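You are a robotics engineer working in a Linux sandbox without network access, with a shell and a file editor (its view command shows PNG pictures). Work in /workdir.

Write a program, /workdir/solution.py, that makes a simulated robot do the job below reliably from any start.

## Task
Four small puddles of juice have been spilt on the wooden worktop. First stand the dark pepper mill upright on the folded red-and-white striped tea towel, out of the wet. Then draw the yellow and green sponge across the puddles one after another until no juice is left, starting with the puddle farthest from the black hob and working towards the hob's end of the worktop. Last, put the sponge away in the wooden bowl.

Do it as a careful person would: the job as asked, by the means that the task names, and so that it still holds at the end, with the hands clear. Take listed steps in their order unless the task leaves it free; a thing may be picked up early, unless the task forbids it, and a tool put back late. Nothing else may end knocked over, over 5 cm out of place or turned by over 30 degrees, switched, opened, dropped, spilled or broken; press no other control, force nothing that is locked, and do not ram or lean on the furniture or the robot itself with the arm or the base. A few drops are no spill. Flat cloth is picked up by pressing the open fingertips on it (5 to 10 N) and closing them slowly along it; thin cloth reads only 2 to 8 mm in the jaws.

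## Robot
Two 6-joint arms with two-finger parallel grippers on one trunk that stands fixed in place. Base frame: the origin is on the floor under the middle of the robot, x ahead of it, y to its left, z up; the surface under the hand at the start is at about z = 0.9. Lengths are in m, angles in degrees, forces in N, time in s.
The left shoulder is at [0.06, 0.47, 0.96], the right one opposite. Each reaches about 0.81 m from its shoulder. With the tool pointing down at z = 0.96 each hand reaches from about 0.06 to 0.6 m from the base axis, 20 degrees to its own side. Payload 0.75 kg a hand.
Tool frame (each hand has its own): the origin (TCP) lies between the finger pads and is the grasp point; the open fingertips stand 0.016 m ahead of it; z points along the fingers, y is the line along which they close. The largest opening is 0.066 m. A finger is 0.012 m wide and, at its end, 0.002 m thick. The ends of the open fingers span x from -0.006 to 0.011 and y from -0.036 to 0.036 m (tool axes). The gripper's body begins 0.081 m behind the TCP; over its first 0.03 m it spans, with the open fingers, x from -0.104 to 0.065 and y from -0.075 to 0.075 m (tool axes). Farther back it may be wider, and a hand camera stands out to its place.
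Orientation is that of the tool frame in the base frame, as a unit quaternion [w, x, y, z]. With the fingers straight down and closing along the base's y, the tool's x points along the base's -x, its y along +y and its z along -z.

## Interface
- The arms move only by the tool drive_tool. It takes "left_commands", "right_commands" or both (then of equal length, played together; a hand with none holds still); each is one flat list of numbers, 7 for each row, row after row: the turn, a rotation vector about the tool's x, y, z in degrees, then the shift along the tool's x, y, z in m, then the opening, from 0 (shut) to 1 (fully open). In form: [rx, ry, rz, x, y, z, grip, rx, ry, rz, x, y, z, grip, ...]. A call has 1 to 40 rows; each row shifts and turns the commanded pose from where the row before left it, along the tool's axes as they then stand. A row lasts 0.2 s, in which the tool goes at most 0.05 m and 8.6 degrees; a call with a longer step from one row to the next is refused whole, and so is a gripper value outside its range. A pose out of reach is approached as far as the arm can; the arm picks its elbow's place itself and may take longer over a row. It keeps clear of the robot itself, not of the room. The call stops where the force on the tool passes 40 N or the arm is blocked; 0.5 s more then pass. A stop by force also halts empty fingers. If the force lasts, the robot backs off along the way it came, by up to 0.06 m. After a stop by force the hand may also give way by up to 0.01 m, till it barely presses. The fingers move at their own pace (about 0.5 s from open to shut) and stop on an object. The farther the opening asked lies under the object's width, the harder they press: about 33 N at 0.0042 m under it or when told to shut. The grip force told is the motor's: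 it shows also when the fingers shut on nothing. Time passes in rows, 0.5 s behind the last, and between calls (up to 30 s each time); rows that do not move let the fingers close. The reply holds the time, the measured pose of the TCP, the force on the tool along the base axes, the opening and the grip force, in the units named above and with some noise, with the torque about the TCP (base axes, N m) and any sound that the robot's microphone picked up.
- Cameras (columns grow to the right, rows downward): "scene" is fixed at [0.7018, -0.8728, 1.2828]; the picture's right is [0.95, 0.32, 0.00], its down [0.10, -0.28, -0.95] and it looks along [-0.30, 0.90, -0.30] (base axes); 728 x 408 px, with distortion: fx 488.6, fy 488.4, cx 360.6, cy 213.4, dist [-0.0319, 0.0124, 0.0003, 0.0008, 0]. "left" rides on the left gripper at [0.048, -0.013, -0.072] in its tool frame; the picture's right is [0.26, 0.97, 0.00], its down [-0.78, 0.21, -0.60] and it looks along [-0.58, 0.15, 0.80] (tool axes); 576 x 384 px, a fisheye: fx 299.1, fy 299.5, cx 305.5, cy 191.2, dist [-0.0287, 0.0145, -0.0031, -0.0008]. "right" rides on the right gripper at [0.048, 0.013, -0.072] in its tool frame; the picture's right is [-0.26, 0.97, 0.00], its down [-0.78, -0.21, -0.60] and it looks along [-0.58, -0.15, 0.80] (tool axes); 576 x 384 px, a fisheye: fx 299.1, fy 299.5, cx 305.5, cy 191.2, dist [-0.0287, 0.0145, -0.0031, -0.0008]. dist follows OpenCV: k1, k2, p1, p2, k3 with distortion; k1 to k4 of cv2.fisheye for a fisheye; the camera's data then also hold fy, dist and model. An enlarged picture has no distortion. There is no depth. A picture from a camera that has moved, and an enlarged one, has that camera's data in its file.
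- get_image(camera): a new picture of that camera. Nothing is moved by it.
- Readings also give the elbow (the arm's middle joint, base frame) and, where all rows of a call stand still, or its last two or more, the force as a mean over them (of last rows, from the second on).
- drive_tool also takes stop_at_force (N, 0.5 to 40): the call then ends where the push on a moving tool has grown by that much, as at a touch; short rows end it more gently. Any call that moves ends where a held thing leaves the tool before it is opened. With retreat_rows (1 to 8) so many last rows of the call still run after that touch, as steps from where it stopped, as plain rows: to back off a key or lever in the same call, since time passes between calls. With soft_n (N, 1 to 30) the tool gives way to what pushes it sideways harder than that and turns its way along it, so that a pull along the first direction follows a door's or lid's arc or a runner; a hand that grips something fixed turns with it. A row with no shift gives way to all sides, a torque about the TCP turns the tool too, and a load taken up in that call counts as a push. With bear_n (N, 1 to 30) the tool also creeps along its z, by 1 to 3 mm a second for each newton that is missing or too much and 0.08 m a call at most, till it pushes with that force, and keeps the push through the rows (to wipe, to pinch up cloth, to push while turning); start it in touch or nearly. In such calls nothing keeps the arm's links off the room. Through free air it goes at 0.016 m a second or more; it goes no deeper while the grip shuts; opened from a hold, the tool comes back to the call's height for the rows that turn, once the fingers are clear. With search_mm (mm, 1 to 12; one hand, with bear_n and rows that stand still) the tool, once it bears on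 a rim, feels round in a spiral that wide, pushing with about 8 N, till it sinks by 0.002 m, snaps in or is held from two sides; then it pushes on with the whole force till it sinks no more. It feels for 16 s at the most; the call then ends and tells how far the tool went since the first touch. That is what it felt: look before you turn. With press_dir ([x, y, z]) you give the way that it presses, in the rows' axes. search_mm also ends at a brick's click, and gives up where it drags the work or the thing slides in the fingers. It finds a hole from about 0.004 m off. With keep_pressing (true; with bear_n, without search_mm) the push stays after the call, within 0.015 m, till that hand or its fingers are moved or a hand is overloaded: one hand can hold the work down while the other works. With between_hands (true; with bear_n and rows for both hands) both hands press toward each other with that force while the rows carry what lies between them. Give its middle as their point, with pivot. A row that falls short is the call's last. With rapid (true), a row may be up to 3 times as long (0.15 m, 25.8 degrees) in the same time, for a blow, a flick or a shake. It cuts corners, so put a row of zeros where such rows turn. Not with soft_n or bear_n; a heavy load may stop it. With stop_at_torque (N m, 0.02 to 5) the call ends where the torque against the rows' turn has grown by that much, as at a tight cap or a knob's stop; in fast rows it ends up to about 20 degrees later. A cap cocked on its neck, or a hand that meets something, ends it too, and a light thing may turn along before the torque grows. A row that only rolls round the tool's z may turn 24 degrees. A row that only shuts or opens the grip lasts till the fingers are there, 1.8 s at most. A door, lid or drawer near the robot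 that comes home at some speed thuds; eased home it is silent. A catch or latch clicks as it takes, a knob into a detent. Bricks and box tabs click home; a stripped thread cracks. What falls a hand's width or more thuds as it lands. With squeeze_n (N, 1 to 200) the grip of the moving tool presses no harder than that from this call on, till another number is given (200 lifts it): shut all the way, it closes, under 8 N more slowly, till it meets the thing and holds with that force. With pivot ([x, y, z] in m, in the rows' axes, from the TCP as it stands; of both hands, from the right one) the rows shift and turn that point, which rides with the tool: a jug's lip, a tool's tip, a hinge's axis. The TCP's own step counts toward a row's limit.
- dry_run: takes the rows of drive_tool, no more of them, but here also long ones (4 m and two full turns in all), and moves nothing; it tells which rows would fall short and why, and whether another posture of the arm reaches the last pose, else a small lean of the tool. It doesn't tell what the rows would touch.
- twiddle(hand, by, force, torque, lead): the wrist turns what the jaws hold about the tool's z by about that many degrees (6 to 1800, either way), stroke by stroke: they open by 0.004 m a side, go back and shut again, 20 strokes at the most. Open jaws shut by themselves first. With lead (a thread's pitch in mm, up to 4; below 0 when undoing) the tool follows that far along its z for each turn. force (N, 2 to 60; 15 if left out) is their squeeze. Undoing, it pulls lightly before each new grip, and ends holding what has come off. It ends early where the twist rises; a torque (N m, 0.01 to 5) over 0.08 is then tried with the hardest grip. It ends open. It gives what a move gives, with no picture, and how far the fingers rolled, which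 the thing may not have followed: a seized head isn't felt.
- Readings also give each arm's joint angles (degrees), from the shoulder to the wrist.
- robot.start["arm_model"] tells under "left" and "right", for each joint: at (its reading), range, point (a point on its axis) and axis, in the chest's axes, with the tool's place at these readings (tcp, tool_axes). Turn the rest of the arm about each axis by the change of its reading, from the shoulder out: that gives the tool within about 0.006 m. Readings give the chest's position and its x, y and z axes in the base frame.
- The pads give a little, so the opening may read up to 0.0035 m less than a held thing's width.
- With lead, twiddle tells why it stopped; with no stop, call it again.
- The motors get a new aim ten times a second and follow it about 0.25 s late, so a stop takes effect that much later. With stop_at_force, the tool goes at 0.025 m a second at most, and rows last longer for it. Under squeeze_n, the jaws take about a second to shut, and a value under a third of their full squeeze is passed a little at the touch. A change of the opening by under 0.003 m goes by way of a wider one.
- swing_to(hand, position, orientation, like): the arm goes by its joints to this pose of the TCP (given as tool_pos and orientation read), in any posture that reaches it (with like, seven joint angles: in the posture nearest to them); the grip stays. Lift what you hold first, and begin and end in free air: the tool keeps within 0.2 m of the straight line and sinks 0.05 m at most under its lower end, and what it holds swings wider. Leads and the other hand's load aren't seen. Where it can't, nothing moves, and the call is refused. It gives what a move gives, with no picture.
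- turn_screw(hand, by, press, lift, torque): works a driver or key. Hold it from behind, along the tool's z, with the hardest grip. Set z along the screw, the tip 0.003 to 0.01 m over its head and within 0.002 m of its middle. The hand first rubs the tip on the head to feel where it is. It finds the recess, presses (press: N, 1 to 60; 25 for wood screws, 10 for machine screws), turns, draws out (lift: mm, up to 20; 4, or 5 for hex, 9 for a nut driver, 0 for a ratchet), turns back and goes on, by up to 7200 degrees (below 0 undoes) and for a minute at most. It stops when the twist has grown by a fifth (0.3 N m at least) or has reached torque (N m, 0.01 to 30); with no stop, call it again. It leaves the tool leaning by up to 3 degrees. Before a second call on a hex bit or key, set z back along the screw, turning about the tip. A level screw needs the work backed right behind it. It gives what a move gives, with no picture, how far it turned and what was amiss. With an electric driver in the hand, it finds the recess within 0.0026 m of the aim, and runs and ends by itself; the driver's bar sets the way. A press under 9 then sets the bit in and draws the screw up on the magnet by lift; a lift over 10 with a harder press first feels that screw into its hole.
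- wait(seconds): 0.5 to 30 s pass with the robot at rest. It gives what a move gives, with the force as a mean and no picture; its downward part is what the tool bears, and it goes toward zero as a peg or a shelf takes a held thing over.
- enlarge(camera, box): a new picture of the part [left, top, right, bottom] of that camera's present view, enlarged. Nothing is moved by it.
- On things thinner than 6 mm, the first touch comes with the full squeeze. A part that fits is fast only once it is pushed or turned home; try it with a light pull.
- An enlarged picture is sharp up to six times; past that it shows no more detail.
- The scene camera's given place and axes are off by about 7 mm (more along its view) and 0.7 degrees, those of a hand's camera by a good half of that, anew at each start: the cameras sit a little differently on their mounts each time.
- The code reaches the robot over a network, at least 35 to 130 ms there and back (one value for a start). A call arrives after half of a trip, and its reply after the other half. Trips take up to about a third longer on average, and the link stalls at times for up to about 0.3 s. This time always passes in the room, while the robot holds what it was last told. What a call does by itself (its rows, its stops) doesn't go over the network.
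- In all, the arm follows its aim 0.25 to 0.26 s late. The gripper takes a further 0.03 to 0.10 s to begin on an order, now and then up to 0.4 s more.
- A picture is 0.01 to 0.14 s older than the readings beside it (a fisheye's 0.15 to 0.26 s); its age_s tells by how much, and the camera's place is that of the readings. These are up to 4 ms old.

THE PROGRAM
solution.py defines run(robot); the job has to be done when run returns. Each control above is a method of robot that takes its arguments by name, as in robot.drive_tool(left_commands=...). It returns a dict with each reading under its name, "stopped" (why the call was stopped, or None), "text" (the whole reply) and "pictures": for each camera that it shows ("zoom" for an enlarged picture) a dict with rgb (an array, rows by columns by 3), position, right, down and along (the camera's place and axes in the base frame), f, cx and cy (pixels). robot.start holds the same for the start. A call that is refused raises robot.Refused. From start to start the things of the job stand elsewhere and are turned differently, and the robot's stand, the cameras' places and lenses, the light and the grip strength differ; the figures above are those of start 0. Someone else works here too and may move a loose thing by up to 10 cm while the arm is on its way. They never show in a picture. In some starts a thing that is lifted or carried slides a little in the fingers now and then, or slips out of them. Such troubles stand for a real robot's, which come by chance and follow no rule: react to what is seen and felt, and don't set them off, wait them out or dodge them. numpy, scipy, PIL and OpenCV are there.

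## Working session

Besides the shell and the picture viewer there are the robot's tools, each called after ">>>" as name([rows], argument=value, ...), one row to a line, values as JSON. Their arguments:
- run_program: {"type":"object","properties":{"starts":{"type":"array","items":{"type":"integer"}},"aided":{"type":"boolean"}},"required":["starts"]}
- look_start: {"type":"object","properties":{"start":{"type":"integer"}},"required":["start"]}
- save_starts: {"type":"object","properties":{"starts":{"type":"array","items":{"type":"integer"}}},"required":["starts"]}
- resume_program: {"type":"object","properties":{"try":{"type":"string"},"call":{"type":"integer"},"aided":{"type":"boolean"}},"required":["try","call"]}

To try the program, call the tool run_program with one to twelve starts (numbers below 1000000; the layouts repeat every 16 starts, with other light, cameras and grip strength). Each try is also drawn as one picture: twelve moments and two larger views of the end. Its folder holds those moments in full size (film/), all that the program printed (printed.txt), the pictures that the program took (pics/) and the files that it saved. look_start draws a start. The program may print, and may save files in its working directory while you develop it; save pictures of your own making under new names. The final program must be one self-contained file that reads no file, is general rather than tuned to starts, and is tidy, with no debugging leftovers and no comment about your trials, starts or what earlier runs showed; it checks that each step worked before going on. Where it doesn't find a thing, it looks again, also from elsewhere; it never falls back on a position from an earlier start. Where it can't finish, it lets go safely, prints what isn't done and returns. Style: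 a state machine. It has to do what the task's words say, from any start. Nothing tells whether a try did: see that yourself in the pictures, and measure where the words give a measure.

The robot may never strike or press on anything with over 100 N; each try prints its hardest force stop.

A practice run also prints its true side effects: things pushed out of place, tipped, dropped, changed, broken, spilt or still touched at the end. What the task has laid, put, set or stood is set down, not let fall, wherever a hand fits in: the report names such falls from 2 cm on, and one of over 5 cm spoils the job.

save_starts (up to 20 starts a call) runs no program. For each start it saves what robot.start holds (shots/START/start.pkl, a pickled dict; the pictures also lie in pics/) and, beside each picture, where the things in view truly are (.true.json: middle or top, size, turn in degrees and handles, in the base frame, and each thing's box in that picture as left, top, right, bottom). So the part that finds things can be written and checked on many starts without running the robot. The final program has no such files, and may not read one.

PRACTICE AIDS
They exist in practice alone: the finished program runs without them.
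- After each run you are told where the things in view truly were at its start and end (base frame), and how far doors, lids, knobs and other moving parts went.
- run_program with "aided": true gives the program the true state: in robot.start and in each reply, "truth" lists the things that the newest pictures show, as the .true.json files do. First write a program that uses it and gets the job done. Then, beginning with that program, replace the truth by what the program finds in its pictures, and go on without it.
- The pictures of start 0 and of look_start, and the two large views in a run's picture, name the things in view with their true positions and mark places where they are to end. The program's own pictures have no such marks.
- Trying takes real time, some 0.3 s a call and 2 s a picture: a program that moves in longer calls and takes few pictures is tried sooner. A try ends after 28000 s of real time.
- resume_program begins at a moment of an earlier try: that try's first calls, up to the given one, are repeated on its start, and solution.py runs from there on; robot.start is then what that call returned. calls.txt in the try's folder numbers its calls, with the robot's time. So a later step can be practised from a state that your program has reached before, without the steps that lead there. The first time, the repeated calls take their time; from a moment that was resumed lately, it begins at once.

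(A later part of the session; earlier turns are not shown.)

```bash
cd /workdir; ls; ls src w; wc -l src/*; cat src/00_head.py src/10_geometry.py src/20_view.py
```

```text
__pycache__
pics
runs
shots
solution.py
src
start0
w
src:
00_head.py
10_geometry.py
20_view.py
30_worktop.py
40_arm.py
50_find.py
55_plan.py
60_job.py

w:
a.png
b.png
binj.sh
brief.sh
build.sh
calls.py
common.py
dev_tail.py
ed.py
entry.py
fr.py
fr2.py
h0.png
h1.png
inject.py
job.py
job1.py
job2.py
job3.py
job_e.py
job_survey.py
juice.pkl
juice2.pkl
kin.py
lib.py
m0.png
m1.png
m2.png
m3.png
milltruth.pkl
pick.py
poses0.pkl
poses1.pkl
poses4.pkl
poses5.pkl
r1.txt
r4.txt
r5.txt
reg.py
replay.py
sheet.py
t.py
t_205.py
t_b.py
t_d.py
t_drop.py
t_e.py
t_exp.py
t_exp2.py
t_exp3.py
t_find.py
t_g.py
t_g2.py
t_h.py
t_h2.py
t_inhand.py
t_j.py
t_j2.py
t_k.py
t_m.py
t_m2.py
t_m3.py
t_moved.py
t_o.py
t_wet.py
t_y.py
t_z.py
tips.py
tips2.py
track.py
zooms.py
   20 src/00_head.py
  134 src/10_geometry.py
  119 src/20_view.py
  127 src/30_worktop.py
  333 src/40_arm.py
  265 src/50_find.py
  175 src/55_plan.py
  448 src/60_job.py
 1621 total
"""Stand the pepper mill on the tea towel, wipe up the juice and put the sponge in the bowl."""
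from collections import Counter
from contextlib import suppress
from functools import cached_property
from itertools import combinations, product
from typing import Callable, NamedTuple

import cv2
import numpy as np
from scipy.ndimage import binary_fill_holes
from scipy.optimize import least_squares
from scipy.spatial import KDTree
from scipy.spatial.transform import Rotation

UP = np.array([0.0, 0.0, 1.0])
TOP = 0.9                                       # height of the worktop
WORK_CENTRE, WORK_REACH = (0.5, 0.0), (0.35, 0.66)  # the part of it that the arms can get at

ROW_TIME, OPENING = 0.2, 0.066

# ---------------------------------------------------------------- geometry

def unit(v):
    return v / np.linalg.norm(v, axis=-1, keepdims=True)


def level(angle):
    """The level unit vector with that heading (degrees)."""
    return np.array([np.cos(np.radians(angle)), np.sin(np.radians(angle)), 0.0])


def heading_of(v):
    return float(np.degrees(np.arctan2(v[1], v[0])))


def wrapped(angle, period=360.0):
    return (angle + period / 2) % period - period / 2


def span(a, b):
    """The level distance between two points."""
    return float(np.hypot(a[0] - b[0], a[1] - b[1]))


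def at_height(point, z):
    return np.array([point[0], point[1], z], float)


def turn(vector):
    return Rotation.from_rotvec(vector).as_matrix()


def turn_of(matrix):
    return Rotation.from_matrix(matrix).as_rotvec()


class Pose(NamedTuple):
    p: np.ndarray
    R: np.ndarray

    @staticmethod
    def aimed(point, heading, tilt):
        """A tool pose: jaws level, fingers leaning by tilt from straight down toward heading."""
        axes = Rotation.from_euler("ZY", [heading, 180 - tilt], degrees=True).as_matrix()
        return Pose(np.array(point, float), axes)

    @property
    def heading(self):
        return heading_of(np.cross(self.R[:, 1], UP))

    @property
    def tilt(self):
        return float(np.degrees(np.arctan2(self.R[:, 2] @ level(self.heading), -self.R[2, 2])))

    def drawn_back(self, back, up):
        return self.shifted(up * UP - back * level(self.heading))

    def __matmul__(self, other):
        return Pose(self.p + self.R @ other.p, self.R @ other.R)

    def inverse(self):
        return Pose(-self.R.T @ self.p, self.R.T)

    def place(self, points):
        return np.asarray(points, float) @ self.R.T + self.p

    def local(self, points):
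        return (points - self.p) @ self.R

    def shifted(self, shift):
        return Pose(self.p + shift, self.R)

    def toward(self, other, share):
        return Pose(self.p + share * (other.p - self.p),
                    self.R @ turn(share * turn_of(self.R.T @ other.R)))

    def apart(self, other):
        """Distance (m) and angle (degrees) to another pose."""
        angle = np.degrees(np.linalg.norm(turn_of(self.R.T @ other.R)))
        return float(np.linalg.norm(other.p - self.p)), float(angle)


class Chain:
    """An arm with a turning base, shoulder, elbow and a three-joint wrist."""

    def __init__(self, model, chest):
        points = np.array(model["point"], float)
        self.shoulder = points[1] + chest
        self.upper = np.linalg.norm(points[3] - points[1])
        self.fore = np.linalg.norm(points[5] - points[3])
        self.hand = np.linalg.norm(model["tcp"] - points[5])

    def wrist(self, pose):
        return pose.p - self.hand * pose.R[:, 2]

    def stretch(self, pose):
        return float(np.linalg.norm(self.wrist(pose) - self.shoulder))

    def drawn_in(self, pose, stretch):
        """The pose, moved toward the shoulder if it stretches the arm farther than this."""
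        return pose.shifted(max(self.stretch(pose) - stretch, 0) * unit(self.shoulder - self.wrist(pose)))

    def posture(self, pose):
        """Angles (rad), axes and pivots of the six joints that give this tool pose."""
        wrist = self.wrist(pose)
        line = wrist - self.shoulder
        a, b = self.upper, self.fore
        c = np.clip(np.linalg.norm(line), 0.02, a + b - 1e-6)
        yaw = np.arctan2(line[1], line[0])
        out = level(np.degrees(yaw))
        across = np.cross(UP, out)
        rise = np.arctan2(line[2], line @ out) + np.arccos((a * a + c * c - b * b) / (2 * a * c))
        elbow = self.shoulder + a * (np.cos(rise) * out + np.sin(rise) * UP)
        forearm, fingers = unit(wrist - elbow), pose.R[:, 2]
        hinge = unit(np.cross(forearm, fingers))

        def about(axis, u, v):
            return np.arctan2(np.cross(u, v) @ axis, u @ v)

        angles = np.array([yaw, np.pi / 2 - rise, np.arccos((c * c - a * a - b * b) / (2 * a * b)),
                           about(forearm, across, hinge), about(hinge, forearm, fingers),
                           about(fingers, hinge, pose.R[:, 1])])
        axes = np.array([UP, across, across, forearm, hinge, fingers])
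        return angles, axes, np.array([self.shoulder, self.shoulder, elbow, wrist, wrist, wrist])

    def bent(self, pose, change, posture=None):
        """The tool pose after the joints have turned by change (rad)."""
        _, axes, pivots = posture or self.posture(pose)
        p, R = pose
        for step, pivot in zip(turn(axes * change[:, None])[::-1], pivots[::-1]):
            p, R = pivot + step @ (p - pivot), step @ R
        return Pose(p, R)


# ---------------------------------------------------------------- pictures

class View:
    """A picture with its lens and the camera's pose, as given and as corrected."""

    def __init__(self, picture):
        self.rgb = np.ascontiguousarray(picture["rgb"])
        u, _, v = np.linalg.svd(np.array([picture[k] for k in ("right", "down", "along")], float).T)
        self.given = self.pose = Pose(np.array(picture["position"], float), u @ v)
        self.focal = np.array([picture["f"], picture.get("fy", picture["f"])])
        self.centre = np.array([picture["cx"], picture["cy"]])
        self.fisheye = picture.get("model") == "fisheye"
        self.dist = np.array(picture.get("dist", [0.0] * 5), float)
        self.blind = np.zeros(self.rgb.shape[:2], bool)
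        smooth = cv2.GaussianBlur(self.rgb.astype(np.float32), (0, 0), 0.8) + 1.0
        self.red, self.green, self.blue = cv2.split(smooth)

    def lens(self, points):
        """Pixels of points given in the camera's frame; far outside for those it cannot see."""
        x, y, z = np.moveaxis(points, -1, 0)
        k = self.dist
        if self.fisheye:
            radius = np.hypot(x, y) + 1e-9
            angle = np.arctan2(radius, z)
            t = angle * angle
            scale = angle * (1 + t * (k[0] + t * (k[1] + t * (k[2] + t * k[3])))) / radius
            x, y, seen = x * scale, y * scale, angle < 1.3
        else:
            depth = np.maximum(z, 1e-3)
            x, y = x / depth, y / depth
            seen = (z > 1e-3) & (x * x + y * y < 2)
            t = np.minimum(x * x + y * y, 2)
            scale = 1 + t * (k[0] + t * (k[1] + t * k[4]))
            x, y = (x * scale + 2 * k[2] * x * y + k[3] * (t + 2 * x * x),
                    y * scale + 2 * k[3] * x * y + k[2] * (t + 2 * y * y))
        return np.where(seen[..., None], np.stack([x, y], -1) * self.focal + self.centre, -1e3)

    def pixels(self, points):
        return self.lens(self.pose.local(points))

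    def sample(self, image, points, outside=0.0):
        """Values of an image of this picture's size at the pixels of points (rows x columns x 3)."""
        where = self.pixels(points).astype(np.float32)
        parts = [cv2.remap(image.astype(np.float32), where[i:i + 30000], None, cv2.INTER_LINEAR,
                           borderMode=cv2.BORDER_CONSTANT, borderValue=outside)
                 for i in range(0, len(where), 30000)]
        return np.concatenate(parts)

    def sees(self, points):
        return self.sample(~self.blind, points) > 0.99

    def hide(self, points, radii):
        """Disregard what lies behind these balls."""
        mask = self.blind.astype(np.uint8)
        sizes = radii / np.linalg.norm(points - self.pose.p, axis=1) * self.focal[0]
        for (u, v), size in zip(self.pixels(points).tolist(), sizes):
            cv2.circle(mask, (round(u), round(v)), int(min(size, 400)), 1, -1)
        self.blind = mask > 0

    def cover(self, corners):
        """Disregard what lies behind this convex body."""
        pixels = self.pixels(corners)
        pixels = pixels[pixels[:, 0] > -1e3].astype(np.int32)
        if len(pixels) > 2:
            self.blind = cv2.fillConvexPoly(self.blind.astype(np.uint8), cv2.convexHull(pixels), 1) > 0

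    def box(self, point, radius):
        """The part of the picture that shows this much around a point."""
        rows, columns = self.blind.shape
        half = radius / np.linalg.norm(point - self.pose.p) * self.focal[0] * np.array([1, rows / columns])
        half = np.minimum(half, [columns / 2, rows / 2])
        middle = np.clip(self.pixels(point), half, [columns, rows] - half)
        return np.r_[middle - half, middle + half].astype(int).tolist()

    def wood(self):
        r, g, b = self.red, self.green, self.blue
        return (r > 110) & (g > 0.5 * r) & ((g < 0.97 * r) | (r > 250)) & (b < g - 4) & (b > 0.25 * r) & ~self.blind

    @cached_property
    def tones(self):
        """Log of red, green and blue over those of the wood, which takes out light and colour cast."""
        wood = self.wood()
        if wood.sum() < 500:
            wood = ~self.blind
        paleness = 1 + max(np.median(self.blue[wood]) - 148, 0) / 60    # over-exposure washes the colours out
        return [paleness * np.log(channel / np.median(channel[wood])) for channel in (self.red, self.green, self.blue)]


def blur(image, sigma):
    return cv2.GaussianBlur(image.astype(np.float32), (0, 0), sigma)


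def disc(radius):
    return cv2.getStructuringElement(cv2.MORPH_ELLIPSE, (2 * radius + 1, 2 * radius + 1))


def grown(mask, radius):
    return cv2.dilate(mask.astype(np.uint8), disc(radius)) > 0


def shrunk(mask, radius):
    return cv2.erode(mask.astype(np.uint8), disc(radius)) > 0


def blobs(mask, least):
    """The connected parts of a mask with at least so many pixels, the largest first."""
    count, labels, stats, _ = cv2.connectedComponentsWithStats(mask.astype(np.uint8))
    order = sorted(range(1, count), key=lambda i: -stats[i, cv2.CC_STAT_AREA])
    return [labels == i for i in order if stats[i, cv2.CC_STAT_AREA] >= least]


def plane(centre, reach, step, z):
    """A square grid of points on a level plane."""
    half_x, half_y = np.broadcast_to(reach, 2)
    x, y = np.meshgrid(centre[0] + np.arange(-half_x, half_x + step / 2, step),
                       centre[1] + np.arange(-half_y, half_y + step / 2, step), indexing="ij")
    return np.stack([x, y, np.full_like(x, z)], -1)
```

```bash
cd /workdir; cat src/55_plan.py src/40_arm.py
```

```text
# ---------------------------------------------------------------- choosing poses

MILL_GRIP_HEIGHT = 0.063    # on the jar, under the head that turns
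SPONGE_GRIP_HEIGHT = 0.028
SPONGE_SQUEEZE = 9          # N, which does not wring it out
PRESSING_HEIGHT = 0.044     # the fingertips dent the sponge's top
SHOVING_GAP = 0.042


def cheapest(options):
    return min(options, key=lambda option: option[0])


def bearing(arm, point):
    return heading_of(point - arm.chain.shoulder)


def vantage(arm, target, swing=0.0, distance=0.3, farthest=0.42):
    """A high pose on the arm's own side from which its camera sees the target between the fingers."""
    out = np.clip(span(target, arm.chain.shoulder) - distance, 0.24, farthest)
    point = at_height(arm.chain.shoulder + out * level(bearing(arm, target) + swing), TOP + 0.25)
    point[0] = max(point[0], 0.22)
    tilt = np.degrees(np.arctan2(span(point, target) + 0.07, 0.3)) - 26
    return arm.eased(Pose.aimed(point, heading_of(target - point), np.clip(tilt, 0, 35)))


def plan_mill_grip(arm, mill, things):
    def option(swing, tilt):
        heading = bearing(arm, mill.p) + swing
        pose = Pose.aimed(mill.p + MILL_GRIP_HEIGHT * UP - 0.001 * level(heading), heading, tilt)
        return max(arm.risk(pose, things), 0.6) + abs(swing) / 200 + tilt / 100, pose

    return cheapest(option(swing, tilt) for swing in range(-20, 21, 10) for tilt in (42, 48, 54))[1]


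def plan_mill_place(arm, towel, things):
    """The pose of the held mill's foot on the towel."""
    def option(swing):
        foot = Sighting(MILL, towel.p + TOWEL.height * UP, bearing(arm, towel.p) + swing).pose
        return max(arm.risk(arm.holding(foot), things), 0.6) + abs(swing) / 200, foot

    return cheapest(option(swing) for swing in range(-60, 61, 10))[1]


def sponge_grips(arm, sponge, wiping_reach):
    """Cost and pose of each way to hold the sponge across its width, given how far it has to be put out."""
    radial = bearing(arm, sponge.p)
    along = radial + wrapped(sponge.yaw - radial, 180)
    for tilt, offset in product((38, 46, 54), (0.008, 0.015, 0.022)):
        pose = Pose.aimed(sponge.p + SPONGE_GRIP_HEIGHT * UP - offset * level(along), along, tilt)
        outmost = at_height(arm.chain.shoulder + (wiping_reach - offset - 0.032) * level(0), pose.p[2])
        wiping = (arm.chain.stretch(Pose.aimed(outmost, 0, tilt)) - 0.53) / 0.058
        yield max(wiping, 0.3) + tilt / 100 + 8 * offset, pose


def plan_sponge_grip(arm, sponge, things, wiping_reach):
    """The risk of the best grip, and its pose."""
    def option(cost, pose):
        risk = arm.risk(pose, things)
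        return cost + max(risk, 0.5), risk, pose

    return cheapest(option(*grip) for grip in sponge_grips(arm, sponge, wiping_reach))[1:]


def plan_straddle(arm, grip, sponge, things):
    """The way down to a grip on the sponge, which is all but as wide as the open jaws.

    The hand rolls so that one fingertip gets down beside the sponge first. That one nudges the sponge
    along, which leaves all the play to the other. It keeps sinking meanwhile, so as not to tip it.
    """
    def option(side):
        tip, across = Pose(np.array([0.011, -side * OPENING / 2, 0.016]), np.eye(3)), side * grip.R[:, 1]
        way = [Pose(at_height((grip @ tip).p + nudge * across, TOP + sponge.shape.height + height),
                    turn(np.radians(side * roll) * level(grip.heading)) @ grip.R) @ tip.inverse()
               for nudge, height, roll in ((-0.006, 0.01, 15), (-0.006, -0.004, 15),
                                           (0.0015, -0.009, 15), (0.0028, -0.011, 0))]
        return (max(0.8 - 0.1 * side, *(arm.risk(pose, things) for pose in way)),
                way + [grip.shifted(0.0018 * across)])

    return cheapest(option(side) for side in (1, -1))[1]


def plan_shove(arms, wiper, sponge, things, juice, wiping_reach):
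    """How to drag and twist the sponge by its top to where the wiper can grip it: arm, first and last pose."""
    def room(point):
        return np.array([thing.beside(point) for thing in things] + [span(point, spot) - 0.03 for spot in juice])

    goals, least = [], np.minimum(0.065, room(sponge.p) - 0.002)
    for shift in plane((0, 0), 0.09, 0.03, 0.0).reshape(-1, 3):
        if all(np.all(room(sponge.p + share * shift) > least) for share in np.linspace(0.25, 1, 4)):
            for swing in (-20, 0, 20):
                twist = wrapped(bearing(wiper, sponge.p + shift) + swing - sponge.yaw, 180)
                for part in (twist, twist / 2):
                    goal = sponge._replace(p=sponge.p + shift, yaw=sponge.yaw + part)
                    risk = wiper.risk(cheapest(sponge_grips(wiper, goal, wiping_reach))[1], things)
                    if np.linalg.norm(shift) > 0.01 or abs(part) > 10:
                        goals.append((max(risk, 0.5) + 3 * np.linalg.norm(shift) + abs(part) / 500, goal))
    options = []
    for arm, swing, tilt, offset in product(arms, range(-40, 41, 10), (50, 57, 64), (0.008, 0.018)):
        heading = bearing(arm, sponge.p) + swing
        first = Pose.aimed(sponge.p + PRESSING_HEIGHT * UP - offset * level(heading), heading, tilt)
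        first_risk = arm.risk(first, things)
        if first_risk < 1:
            hold = sponge.pose.inverse() @ first
            edge = sponge.beside(first.place([(0.008, y * SHOVING_GAP, 0.016) for y in (-0.5, 0.5)])).max()
            own = 70 * max(edge + 0.016, 0) + 5 * offset + tilt / 500 + 0.3 * (arm is not wiper)
            for cost, goal in sorted(goals, key=lambda entry: entry[0])[:40]:
                last = goal.pose @ hold
                risk = max(first_risk, *(arm.risk(first.toward(last, share), things) for share in (0.5, 1)))
                if risk < 1:
                    options.append((cost + own + 0.6 * max(risk, 0.5), arm, first, last))
    if not options:
        raise Setback("the sponge is out of reach")
    return cheapest(options)[1:]


def plan_stroke(arm, juice, later, things):
    """The ends of a sideways stroke that covers this juice and spares the later puddles."""
    middle = at_height(juice.mean(0), TOP)
    later = np.concatenate([juice[:0], *later])
    tool = arm.hold.inverse()

    def end(foot, heading, side):
        """The farthest place to one side that the sponge may go to."""
        for run in (0.055, 0.04, 0.025, 0.01, -0.005):
            sponge = Sighting(SPONGE, foot + side * run * level(heading + 90), heading)
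            pose = sponge.pose @ tool
            risk = arm.risk(pose, things)
            spared = sponge.beside(later).min(initial=1.0) > 0.004
            if spared and risk < max(1.0, arm.strain(pose) + 1e-6) and risk < 1.15:
                break
        return run, risk + 0.5 * (not spared), pose

    def option(swing, back):
        heading = bearing(arm, middle) + swing
        foot = middle - back * level(heading)
        margin = SPONGE.size[0] / 2 - np.abs((juice - foot) @ level(heading)).max()
        (run_a, risk_a, a), (run_b, risk_b, b) = end(foot, heading, 1), end(foot, heading, -1)
        cost = (max(risk_a, risk_b, 0.5) + 40 * max(0.016 - margin, 0) - 4 * (run_a + run_b)
                + 20 * max(0.06 - run_a - run_b, 0) + abs(heading - arm.pose.heading) / 300)
        return (cost, a, b) if run_a >= run_b else (cost, b, a)

    return cheapest(option(swing, back) for swing in range(-50, 51, 10) for back in (0, 0.006, 0.012, 0.018))[1:]


def plan_withdrawal(arm, puddle, things):
    """Where to hold the sponge so that the other hand has a clear view of a puddle."""
    tool = arm.hold.inverse()

    def option(direction, swing):
        foot = puddle.mean(0) + 0.14 * level(direction) + 0.03 * UP
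        pose = Sighting(SPONGE, foot, bearing(arm, foot) + swing).pose @ tool
        return (max(arm.risk(pose, things), 0.6) + abs(direction + 120) / 200
                + abs(pose.heading - arm.pose.heading) / 100), pose

    return cheapest(option(direction, swing) for direction in range(-135, 46, 15) for swing in range(-40, 41, 10))[1]


def plan_release(arm, bowl):
    """The pose that has the sponge just above its bed in the bowl and the open hand clear of the wall."""
    wall = np.linspace((0.055, 0.015), (0.073, 0.06), 12)
    held_tilt = arm.hold.inverse().tilt

    def option(swing, steeper, higher):
        pose = Pose.aimed(bowl.p, bearing(arm, bowl.p) + swing, held_tilt - steeper)
        middle = (pose @ arm.hold).place(SPONGE.height / 2 * UP)
        pose = pose.shifted(bowl.p + (0.046 + higher) * UP - middle)
        hand = pose.place(arm.HAND) - bowl.p
        room = KDTree(wall).query(np.c_[np.hypot(hand[:, 0], hand[:, 1]), hand[:, 2]])[0].min()
        return max(arm.strain(pose), 0.6, (0.022 - room) / 0.011) + 25 * higher + steeper / 60 + abs(swing) / 300, pose

    return cheapest(option(swing, steeper, higher) for swing in range(-40, 41, 20)
                    for steeper in (0, 6, 12, 18, 24) for higher in (0, 0.003, 0.006, 0.009))[1]


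# ---------------------------------------------------------------- arms

class Setback(Exception):
    """A step did not work out."""


def wires(*lines):
    """Points along these lines in the tool's frame and along their mirror images in the other finger."""
    points = np.concatenate([np.linspace(a, b, 5) for line in lines for a, b in zip(line, line[1:])])
    return np.concatenate([points, points * [1, -1, 1]])


class Arm:
    """One arm, driven in true poses: its reading errors are calibrated and its friction is led."""

    TIPS = np.array([[0.0095, -0.0328, 0.016], [0.0095, 0.0328, 0.016]])  # corners the camera sees
    HAND = wires([(0.011, 0.036, 0.016), (0.02, 0.06, -0.04), (0.025, 0.072, -0.081), (0.025, 0, -0.081)],
                 [(-0.006, 0.036, 0.016), (-0.025, 0.05, -0.06), (-0.025, 0.072, -0.081), (-0.025, 0, -0.081)],
                 [(0.025, 0.072, -0.081), (0.025, 0.072, -0.111), (0.03, 0.03, -0.12), (0.03, 0.03, -0.2)],
                 [(0.03, 0.01, -0.1), (0.065, 0.02, -0.095), (0.065, 0.02, -0.075)],
                 [(-0.025, 0.025, -0.11), (-0.13, 0.025, -0.09)])
    LINK_RADIUS = 0.03
    LONGEST = 0.596     # from shoulder to wrist
    ERROR_SPREAD = np.array([0.02, 0.006, 0.006, 0.06, 0.02, 0.015] + [0.005] * 3 + [0.007] * 3)

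    def __init__(self, robot, name):
        self.robot, self.name = robot, name
        self.side = 1 if name == "left" else -1
        self.chain = Chain(robot.start["arm_model"][name], np.array(robot.start["chest position"]))
        self.note(robot.start)
        self.given_mount = self.reading.inverse() @ View(robot.start["pictures"][name]).given
        self.errors = np.zeros(12)      # joint offsets, then shift and turn of the camera on its mount
        self.drift = np.zeros(3)        # what the last picture showed beyond them
        self.samples = []               # (pose read, its posture, the camera's true pose)
        self.tip_rays = self.fingers = None
        self.grip, self.load = 1.0, 0.0
        self.held = self.hold = None    # the shape in the fingers, and its pose in the tool's frame
        self.anchor()

    def note(self, reply):
        w, x, y, z = reply[self.name + "_orientation"]
        self.reading = Pose(np.array(reply[self.name + "_tool_pos"]), Rotation.from_quat([x, y, z, w]).as_matrix())
        self.gap = reply[self.name + "_finger_gap"]
        self.squeeze = reply[self.name + "_grasp_force"]
        self.joints = reply[self.name + "_joint angles"]

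    def anchor(self):
        """Make the commanded pose a known one, since the rows of drive_tool only add to it."""
        for _ in range(4):
            self.aim, posture = self.reading, self.chain.posture(self.reading)
            self.lag = self.trailing(posture, self.aim, 0)
            self.command = self.chain.bent(self.aim, -self.lag, posture)
            x, y, z, w = Rotation.from_matrix(self.command.R).as_quat().tolist()
            try:
                reply = self.robot.swing_to(hand=self.name, position=self.command.p.tolist(),
                                            orientation=[w, x, y, z], like=self.joints)
            except self.robot.Refused:
                dbg("anchor refused")
                return
            self.note(reply)
            if not reply["stopped"]:
                return

    # -- calibration

    def mount(self, errors):
        return Pose(self.given_mount.p + errors[6:9], turn(errors[9:]) @ self.given_mount.R)

    def true(self, reading):
        return self.chain.bent(reading, self.errors[:6]).shifted(self.drift)

    def as_read(self, pose):
        return self.chain.bent(pose.shifted(-self.drift), -self.errors[:6])

    @property
    def pose(self):
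        return self.true(self.reading)

    def learn_fingers(self, views):
        """Find the open fingers, which stay dark in all pictures, and the corners of their tips."""
        light = blur(np.max([view.rgb.max(2) for view in views], 0), 0.6)
        self.fingers = grown(light < 0.55 * np.percentile(light, 90), 3)
        fine, rays = cv2.resize(light, None, fx=4, fy=4), []
        for tip in self.TIPS:
            u, v = views[0].lens(self.given_mount.local(tip)).astype(int)
            window = fine[4 * (v - 40):4 * (v + 45), 4 * (u - 45):4 * (u + 45)]
            rows, columns = np.nonzero(blobs(window < np.percentile(window, [4, 90]).mean(), 1)[0])
            best = np.argmax(-0.6 * np.sign(tip[1]) * columns - rows)
            rays.append([u - 45.375 + columns[best] / 4, v - 40.375 + rows[best] / 4])
        self.tip_rays = views[0].lens, np.array(rays)

    def add_sample(self, view):
        reading = view.given @ self.given_mount.inverse()
        self.samples.append((reading, self.chain.posture(reading), view))

    def misfit(self, errors, placed=lambda pose: pose):
        """How badly these errors explain the cameras' true poses and the fingertips' pixels."""
        mount = self.mount(errors)
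        lens, tips = self.tip_rays
        parts = [errors / self.ERROR_SPREAD, (lens(mount.local(self.TIPS)) - tips).ravel() / 1.2]
        for reading, posture, view in self.samples:
            model, seen = self.chain.bent(reading, errors[:6], posture) @ mount, placed(view.pose)
            parts += [(seen.p - model.p) / 0.001, turn_of(seen.R @ model.R.T) / 0.003]
        return np.concatenate(parts)

    def snap(self):
        """A picture from this hand, posed by the calibration."""
        view = View(self.robot.get_image(camera=self.name)["pictures"][self.name])
        view.pose = self.true(view.given @ self.given_mount.inverse()) @ self.mount(self.errors)
        if self.fingers is not None:
            view.blind = self.fingers
        return view

    def look(self, worktop):
        """A picture from this hand, posed by the wood grain where it can be; that renews the calibration."""
        view = self.snap()
        if worktop.locate(view):
            self.add_sample(view)
            self.errors = least_squares(self.misfit, self.errors, loss="soft_l1", max_nfev=4).x
            model = self.chain.bent(self.samples[-1][0], self.errors[:6])
            self.drift = (view.pose @ self.mount(self.errors).inverse()).p - model.p
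        return view

    # -- room to move

    def body(self, pose):
        """Balls that outline the arm and what it holds: their middles and radii."""
        shoulder, _, elbow, wrist = self.chain.posture(pose)[2][:4]
        links = np.concatenate([np.linspace(shoulder, elbow, 10), np.linspace(elbow, wrist, 10)])
        points = [links, pose.place(self.HAND)]
        if self.held:
            points.append((pose @ self.hold).place(stack((*self.held.size[:3], 0.0))))
        points = np.concatenate(points)
        return points, self.LINK_RADIUS * (np.arange(len(points)) < len(links))

    def strain(self, pose):
        """0 in an easy posture, 1 at the edge of the reach or of a joint, or near a straight wrist."""
        stretch = self.chain.stretch(pose)
        roll, bend, twist = np.degrees(np.abs(self.chain.posture(pose)[0][3:]))
        return max(0.0, (stretch - 0.53) / 0.058, (0.25 - stretch) / 0.07,
                   (30 - bend) / 17, (bend - 105) / 15, (roll - 95) / 45, (twist - 120) / 40)

    def risk(self, pose, things):
        """The strain, or if that is worse the nearness to things: 1 at a finger's width."""
        points, radii = self.body(pose)
        room = min((thing.clearance(points) - radii).min() for thing in things) if things else 1.0
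        return max(self.strain(pose), (0.022 - room) / 0.012)

    def eased(self, pose):
        """The pose, steepened and drawn in as far as an easy posture asks for."""
        inward = -level(heading_of(self.chain.wrist(pose) - self.chain.shoulder))
        options = [Pose.aimed(pose.p + back * inward, pose.heading, max(pose.tilt - steeper, 0))
                   for back, steeper in sorted(product(np.arange(0, 0.25, 0.015), range(0, 40, 6)),
                                               key=lambda change: change[0] + 0.003 * change[1])]
        return next((option for option in options if self.strain(option) < 0.75), pose)

    def route(self, goal, things):
        """The lowest way to a pose that keeps clear of things and of awkward postures."""
        start = self.true(self.aim)
        allowed = max(1.0, self.risk(start, things), self.risk(goal, things))

        def raised(pose, z):
            return self.eased(Pose.aimed(at_height(pose.p, max(z, pose.p[2])), pose.heading, min(pose.tilt, 35)))

        def excess(way):
            return sum(max(0.0, self.risk(a.toward(b, share), things) - allowed - 0.05)
                       for a, b in zip([start] + way, way) for share in np.linspace(0, 1, 14))

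        ways = [[goal]] + [[raised(start, z), raised(goal, z), goal] for z in (0.97, 1.01, 1.06, 1.11, 1.17)]
        return min(ways, key=excess)

    # -- motion

    def trailing(self, posture, pose, direction, share=1.0):
        """How far the joints rest from their commands (rad) after turning in these directions."""
        _, axes, pivots = posture
        out = np.cross(axes[1], UP)
        elbow, wrist, tool = (np.array([pivots[2], pivots[3], pose.p]) - pivots[0]) @ out
        weight = 0.5 * elbow + 0.5 * wrist + (0.3 + 2.0 * self.load) * tool
        sag = np.array([0, 0.35 + 2.0 * weight, 0.54 + self.load, 0, self.load, 0])
        friction = np.array([0.2, 0.35 + 1.8 * weight, 0.6, 0.4, 0.35, 0.35])
        return np.radians(sag - direction * friction * share)

    def send(self, commands, **options):
        """Drive through commanded poses. Returns whether nothing stopped the arm."""
        rows, last = [], self.command
        for command in commands:
            distance, angle = last.apart(command)
            count = int(max(distance / 0.048, angle / 8.2)) + 1
            for part in [last.toward(command, (i + 1) / count) for i in range(count)]:
                step = last.inverse() @ part
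                rows.append([*np.degrees(turn_of(step.R)).tolist(), *step.p.tolist(), float(self.grip)])
                last = part
        self.command = last
        for first in range(0, len(rows), 40):
            flat = [number for row in rows[first:first + 40] for number in row]
            reply = self.robot.drive_tool(**{self.name + "_commands": flat}, **options)
            self.note(reply)
            if reply["stopped"] or "out of reach" in reply["text"]:
                self.anchor()
                return False
        return True

    def follow(self, path, pause=0, **options):
        """Drive through true poses, one a row, leading each joint by what it will trail."""
        angles, commands = self.chain.posture(self.aim)[0], []
        for pose in path:
            self.aim = self.chain.drawn_in(self.as_read(pose), self.LONGEST)
            posture = self.chain.posture(self.aim)
            step, angles = posture[0] - angles, posture[0]
            moving = np.clip(np.abs(step) / np.radians(0.12), 0, 1)
            self.lag += moving * (self.trailing(posture, self.aim, np.sign(step)) - self.lag)
            commands.append(self.chain.bent(self.aim, -self.lag, posture))
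        return self.send(commands + commands[-1:] * pause, **options)

    def line(self, poses, speed):
        """Poses, one a row, on straight lines through these, easing into and out of each."""
        path, last = [], self.true(self.aim)
        for pose in poses:
            distance, angle = last.apart(pose)
            count = int(max(distance, angle * 0.004) / (speed * ROW_TIME)) + 2
            shares = np.arange(1, count + 1) / count
            path += [last.toward(pose, s - 0.09 * np.sin(2 * np.pi * s)) for s in shares]
            last = pose
        return path

    def move(self, *poses, speed=0.12, pause=0):
        """Go through these poses. Friction alone can stop a stretched arm, so it is tried once more, slowly."""
        for pose in poses:
            for pace in (speed, speed / 2):
                arrived = self.follow(self.line([pose], pace), pause * (pose is poses[-1]))
                if self.held and not self.gripping:
                    raise Setback(f"the {self.held.name} slipped out of the fingers")
                if arrived:
                    break
            else:
                raise Setback(f"the {self.name} arm was stopped")

    def set_down(self, pose, deepest=0.024):
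        """Sink in small steps from just above this pose till what is held stands. Returns whether it does."""
        offsets = []
        for depth in np.arange(-0.018, deepest, 0.003):
            self.move(pose.shifted(-depth * UP), speed=0.04)
            offsets.append(self.pose.p[2] - pose.p[2] + depth)
            dbg("down", depth, offsets[-1])
            if offsets[-1] > min(offsets) + 0.0045:
                return True
        return False

    def settle(self, pose, within=(0.003, 0.001, 0.003), rounds=6):
        """In free air, correct the hand till it is this near the pose (along, across, up)."""
        frame = np.array([level(pose.heading), pose.R[:, 1], UP])
        for _ in range(rounds):
            if np.all(np.abs(frame @ (self.pose.p - pose.p)) <= within):
                return True
            self.aim = self.as_read(pose)
            posture, now = self.chain.posture(self.aim), self.chain.posture(self.reading)[0]
            short, self.lag = posture[0] - now, now - self.chain.posture(self.command)[0]
            edge = self.trailing(posture, self.aim, np.sign(short), 0.8)
            stuck = (np.abs(short) > np.radians(0.05)) & (short * (self.lag - edge) > 0)
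            self.lag[stuck] = edge[stuck]
            self.send([self.chain.bent(self.aim, -self.lag, posture)] * 2)
        return bool(np.all(np.abs(frame @ (self.pose.p - pose.p)) <= within))

    def set_grip(self, opening, **options):
        self.grip = opening / OPENING
        for _ in range(4):
            if self.send([self.command], **options):
                break

    @property
    def gripping(self):
        return self.squeeze > 2.0 and self.gap > 0.025

    def take(self, thing, squeeze, load):
        """Close on a thing with this force. Returns whether it is held."""
        self.set_grip(0.0, squeeze_n=squeeze)
        self.send([self.command] * 3)
        dbg("took", self.gap, self.squeeze)
        if self.gripping:
            askew = 0.0 if thing.shape.round else wrapped(thing.yaw - self.pose.heading, 180)
            thing = thing._replace(yaw=self.pose.heading + askew)
            self.held, self.hold, self.load = thing.shape, self.pose.inverse() @ thing.pose, load
        return self.gripping

    def carried(self):
        """Where the held thing is."""
        foot = self.pose @ self.hold
        return Sighting(self.held, foot.p, heading_of(foot.R[:, 0]))

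    def holding(self, foot):
        """The tool's pose that gives the held thing this one."""
        return foot @ self.hold.inverse()

    def let_go(self):
        self.held, self.load = None, 0.0
        if self.grip < 1:
            self.set_grip(OPENING)


def calibrate(arms, worktop, views, others):
    """Fit both arms' errors to overlapping pictures, and lay those down as the worktop's map."""
    for arm in arms:
        arm.learn_fingers(views[arm])
        for view in views[arm]:
            view.blind = arm.fingers
    everything = [view for arm in arms for view in views[arm]] + others
    joined = [view for view, support in zip(everything, worktop.join(everything)) if support >= 30]
    for arm in arms:
        arm.samples = []
        for view in views[arm]:
            if view in joined:
                arm.add_sample(view)
    if min(len(arm.samples) for arm in arms) < 3:
        return False

    def placing(x):
        """The joined pictures may still lie shifted, turned and scaled on the worktop as a whole."""
        middle, R = at_height(WORK_CENTRE, TOP), turn(x[2] * UP)
        return lambda pose: Pose(middle + [x[0], x[1], 0] + (1 + x[3]) * R @ (pose.p - middle), R @ pose.R)

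    def misfit(x):
        return np.concatenate([arm.misfit(errors, placing(x)) for arm, errors in zip(arms, x[4:].reshape(-1, 12))])

    fit = least_squares(misfit, np.zeros(4 + 12 * len(arms)), loss="soft_l1", x_scale=0.01).x
    for arm, errors in zip(arms, fit[4:].reshape(-1, 12)):
        arm.errors = errors
    for view in joined:
        view.pose = placing(fit)(view.pose)
        worktop.add(view)
    return True
```

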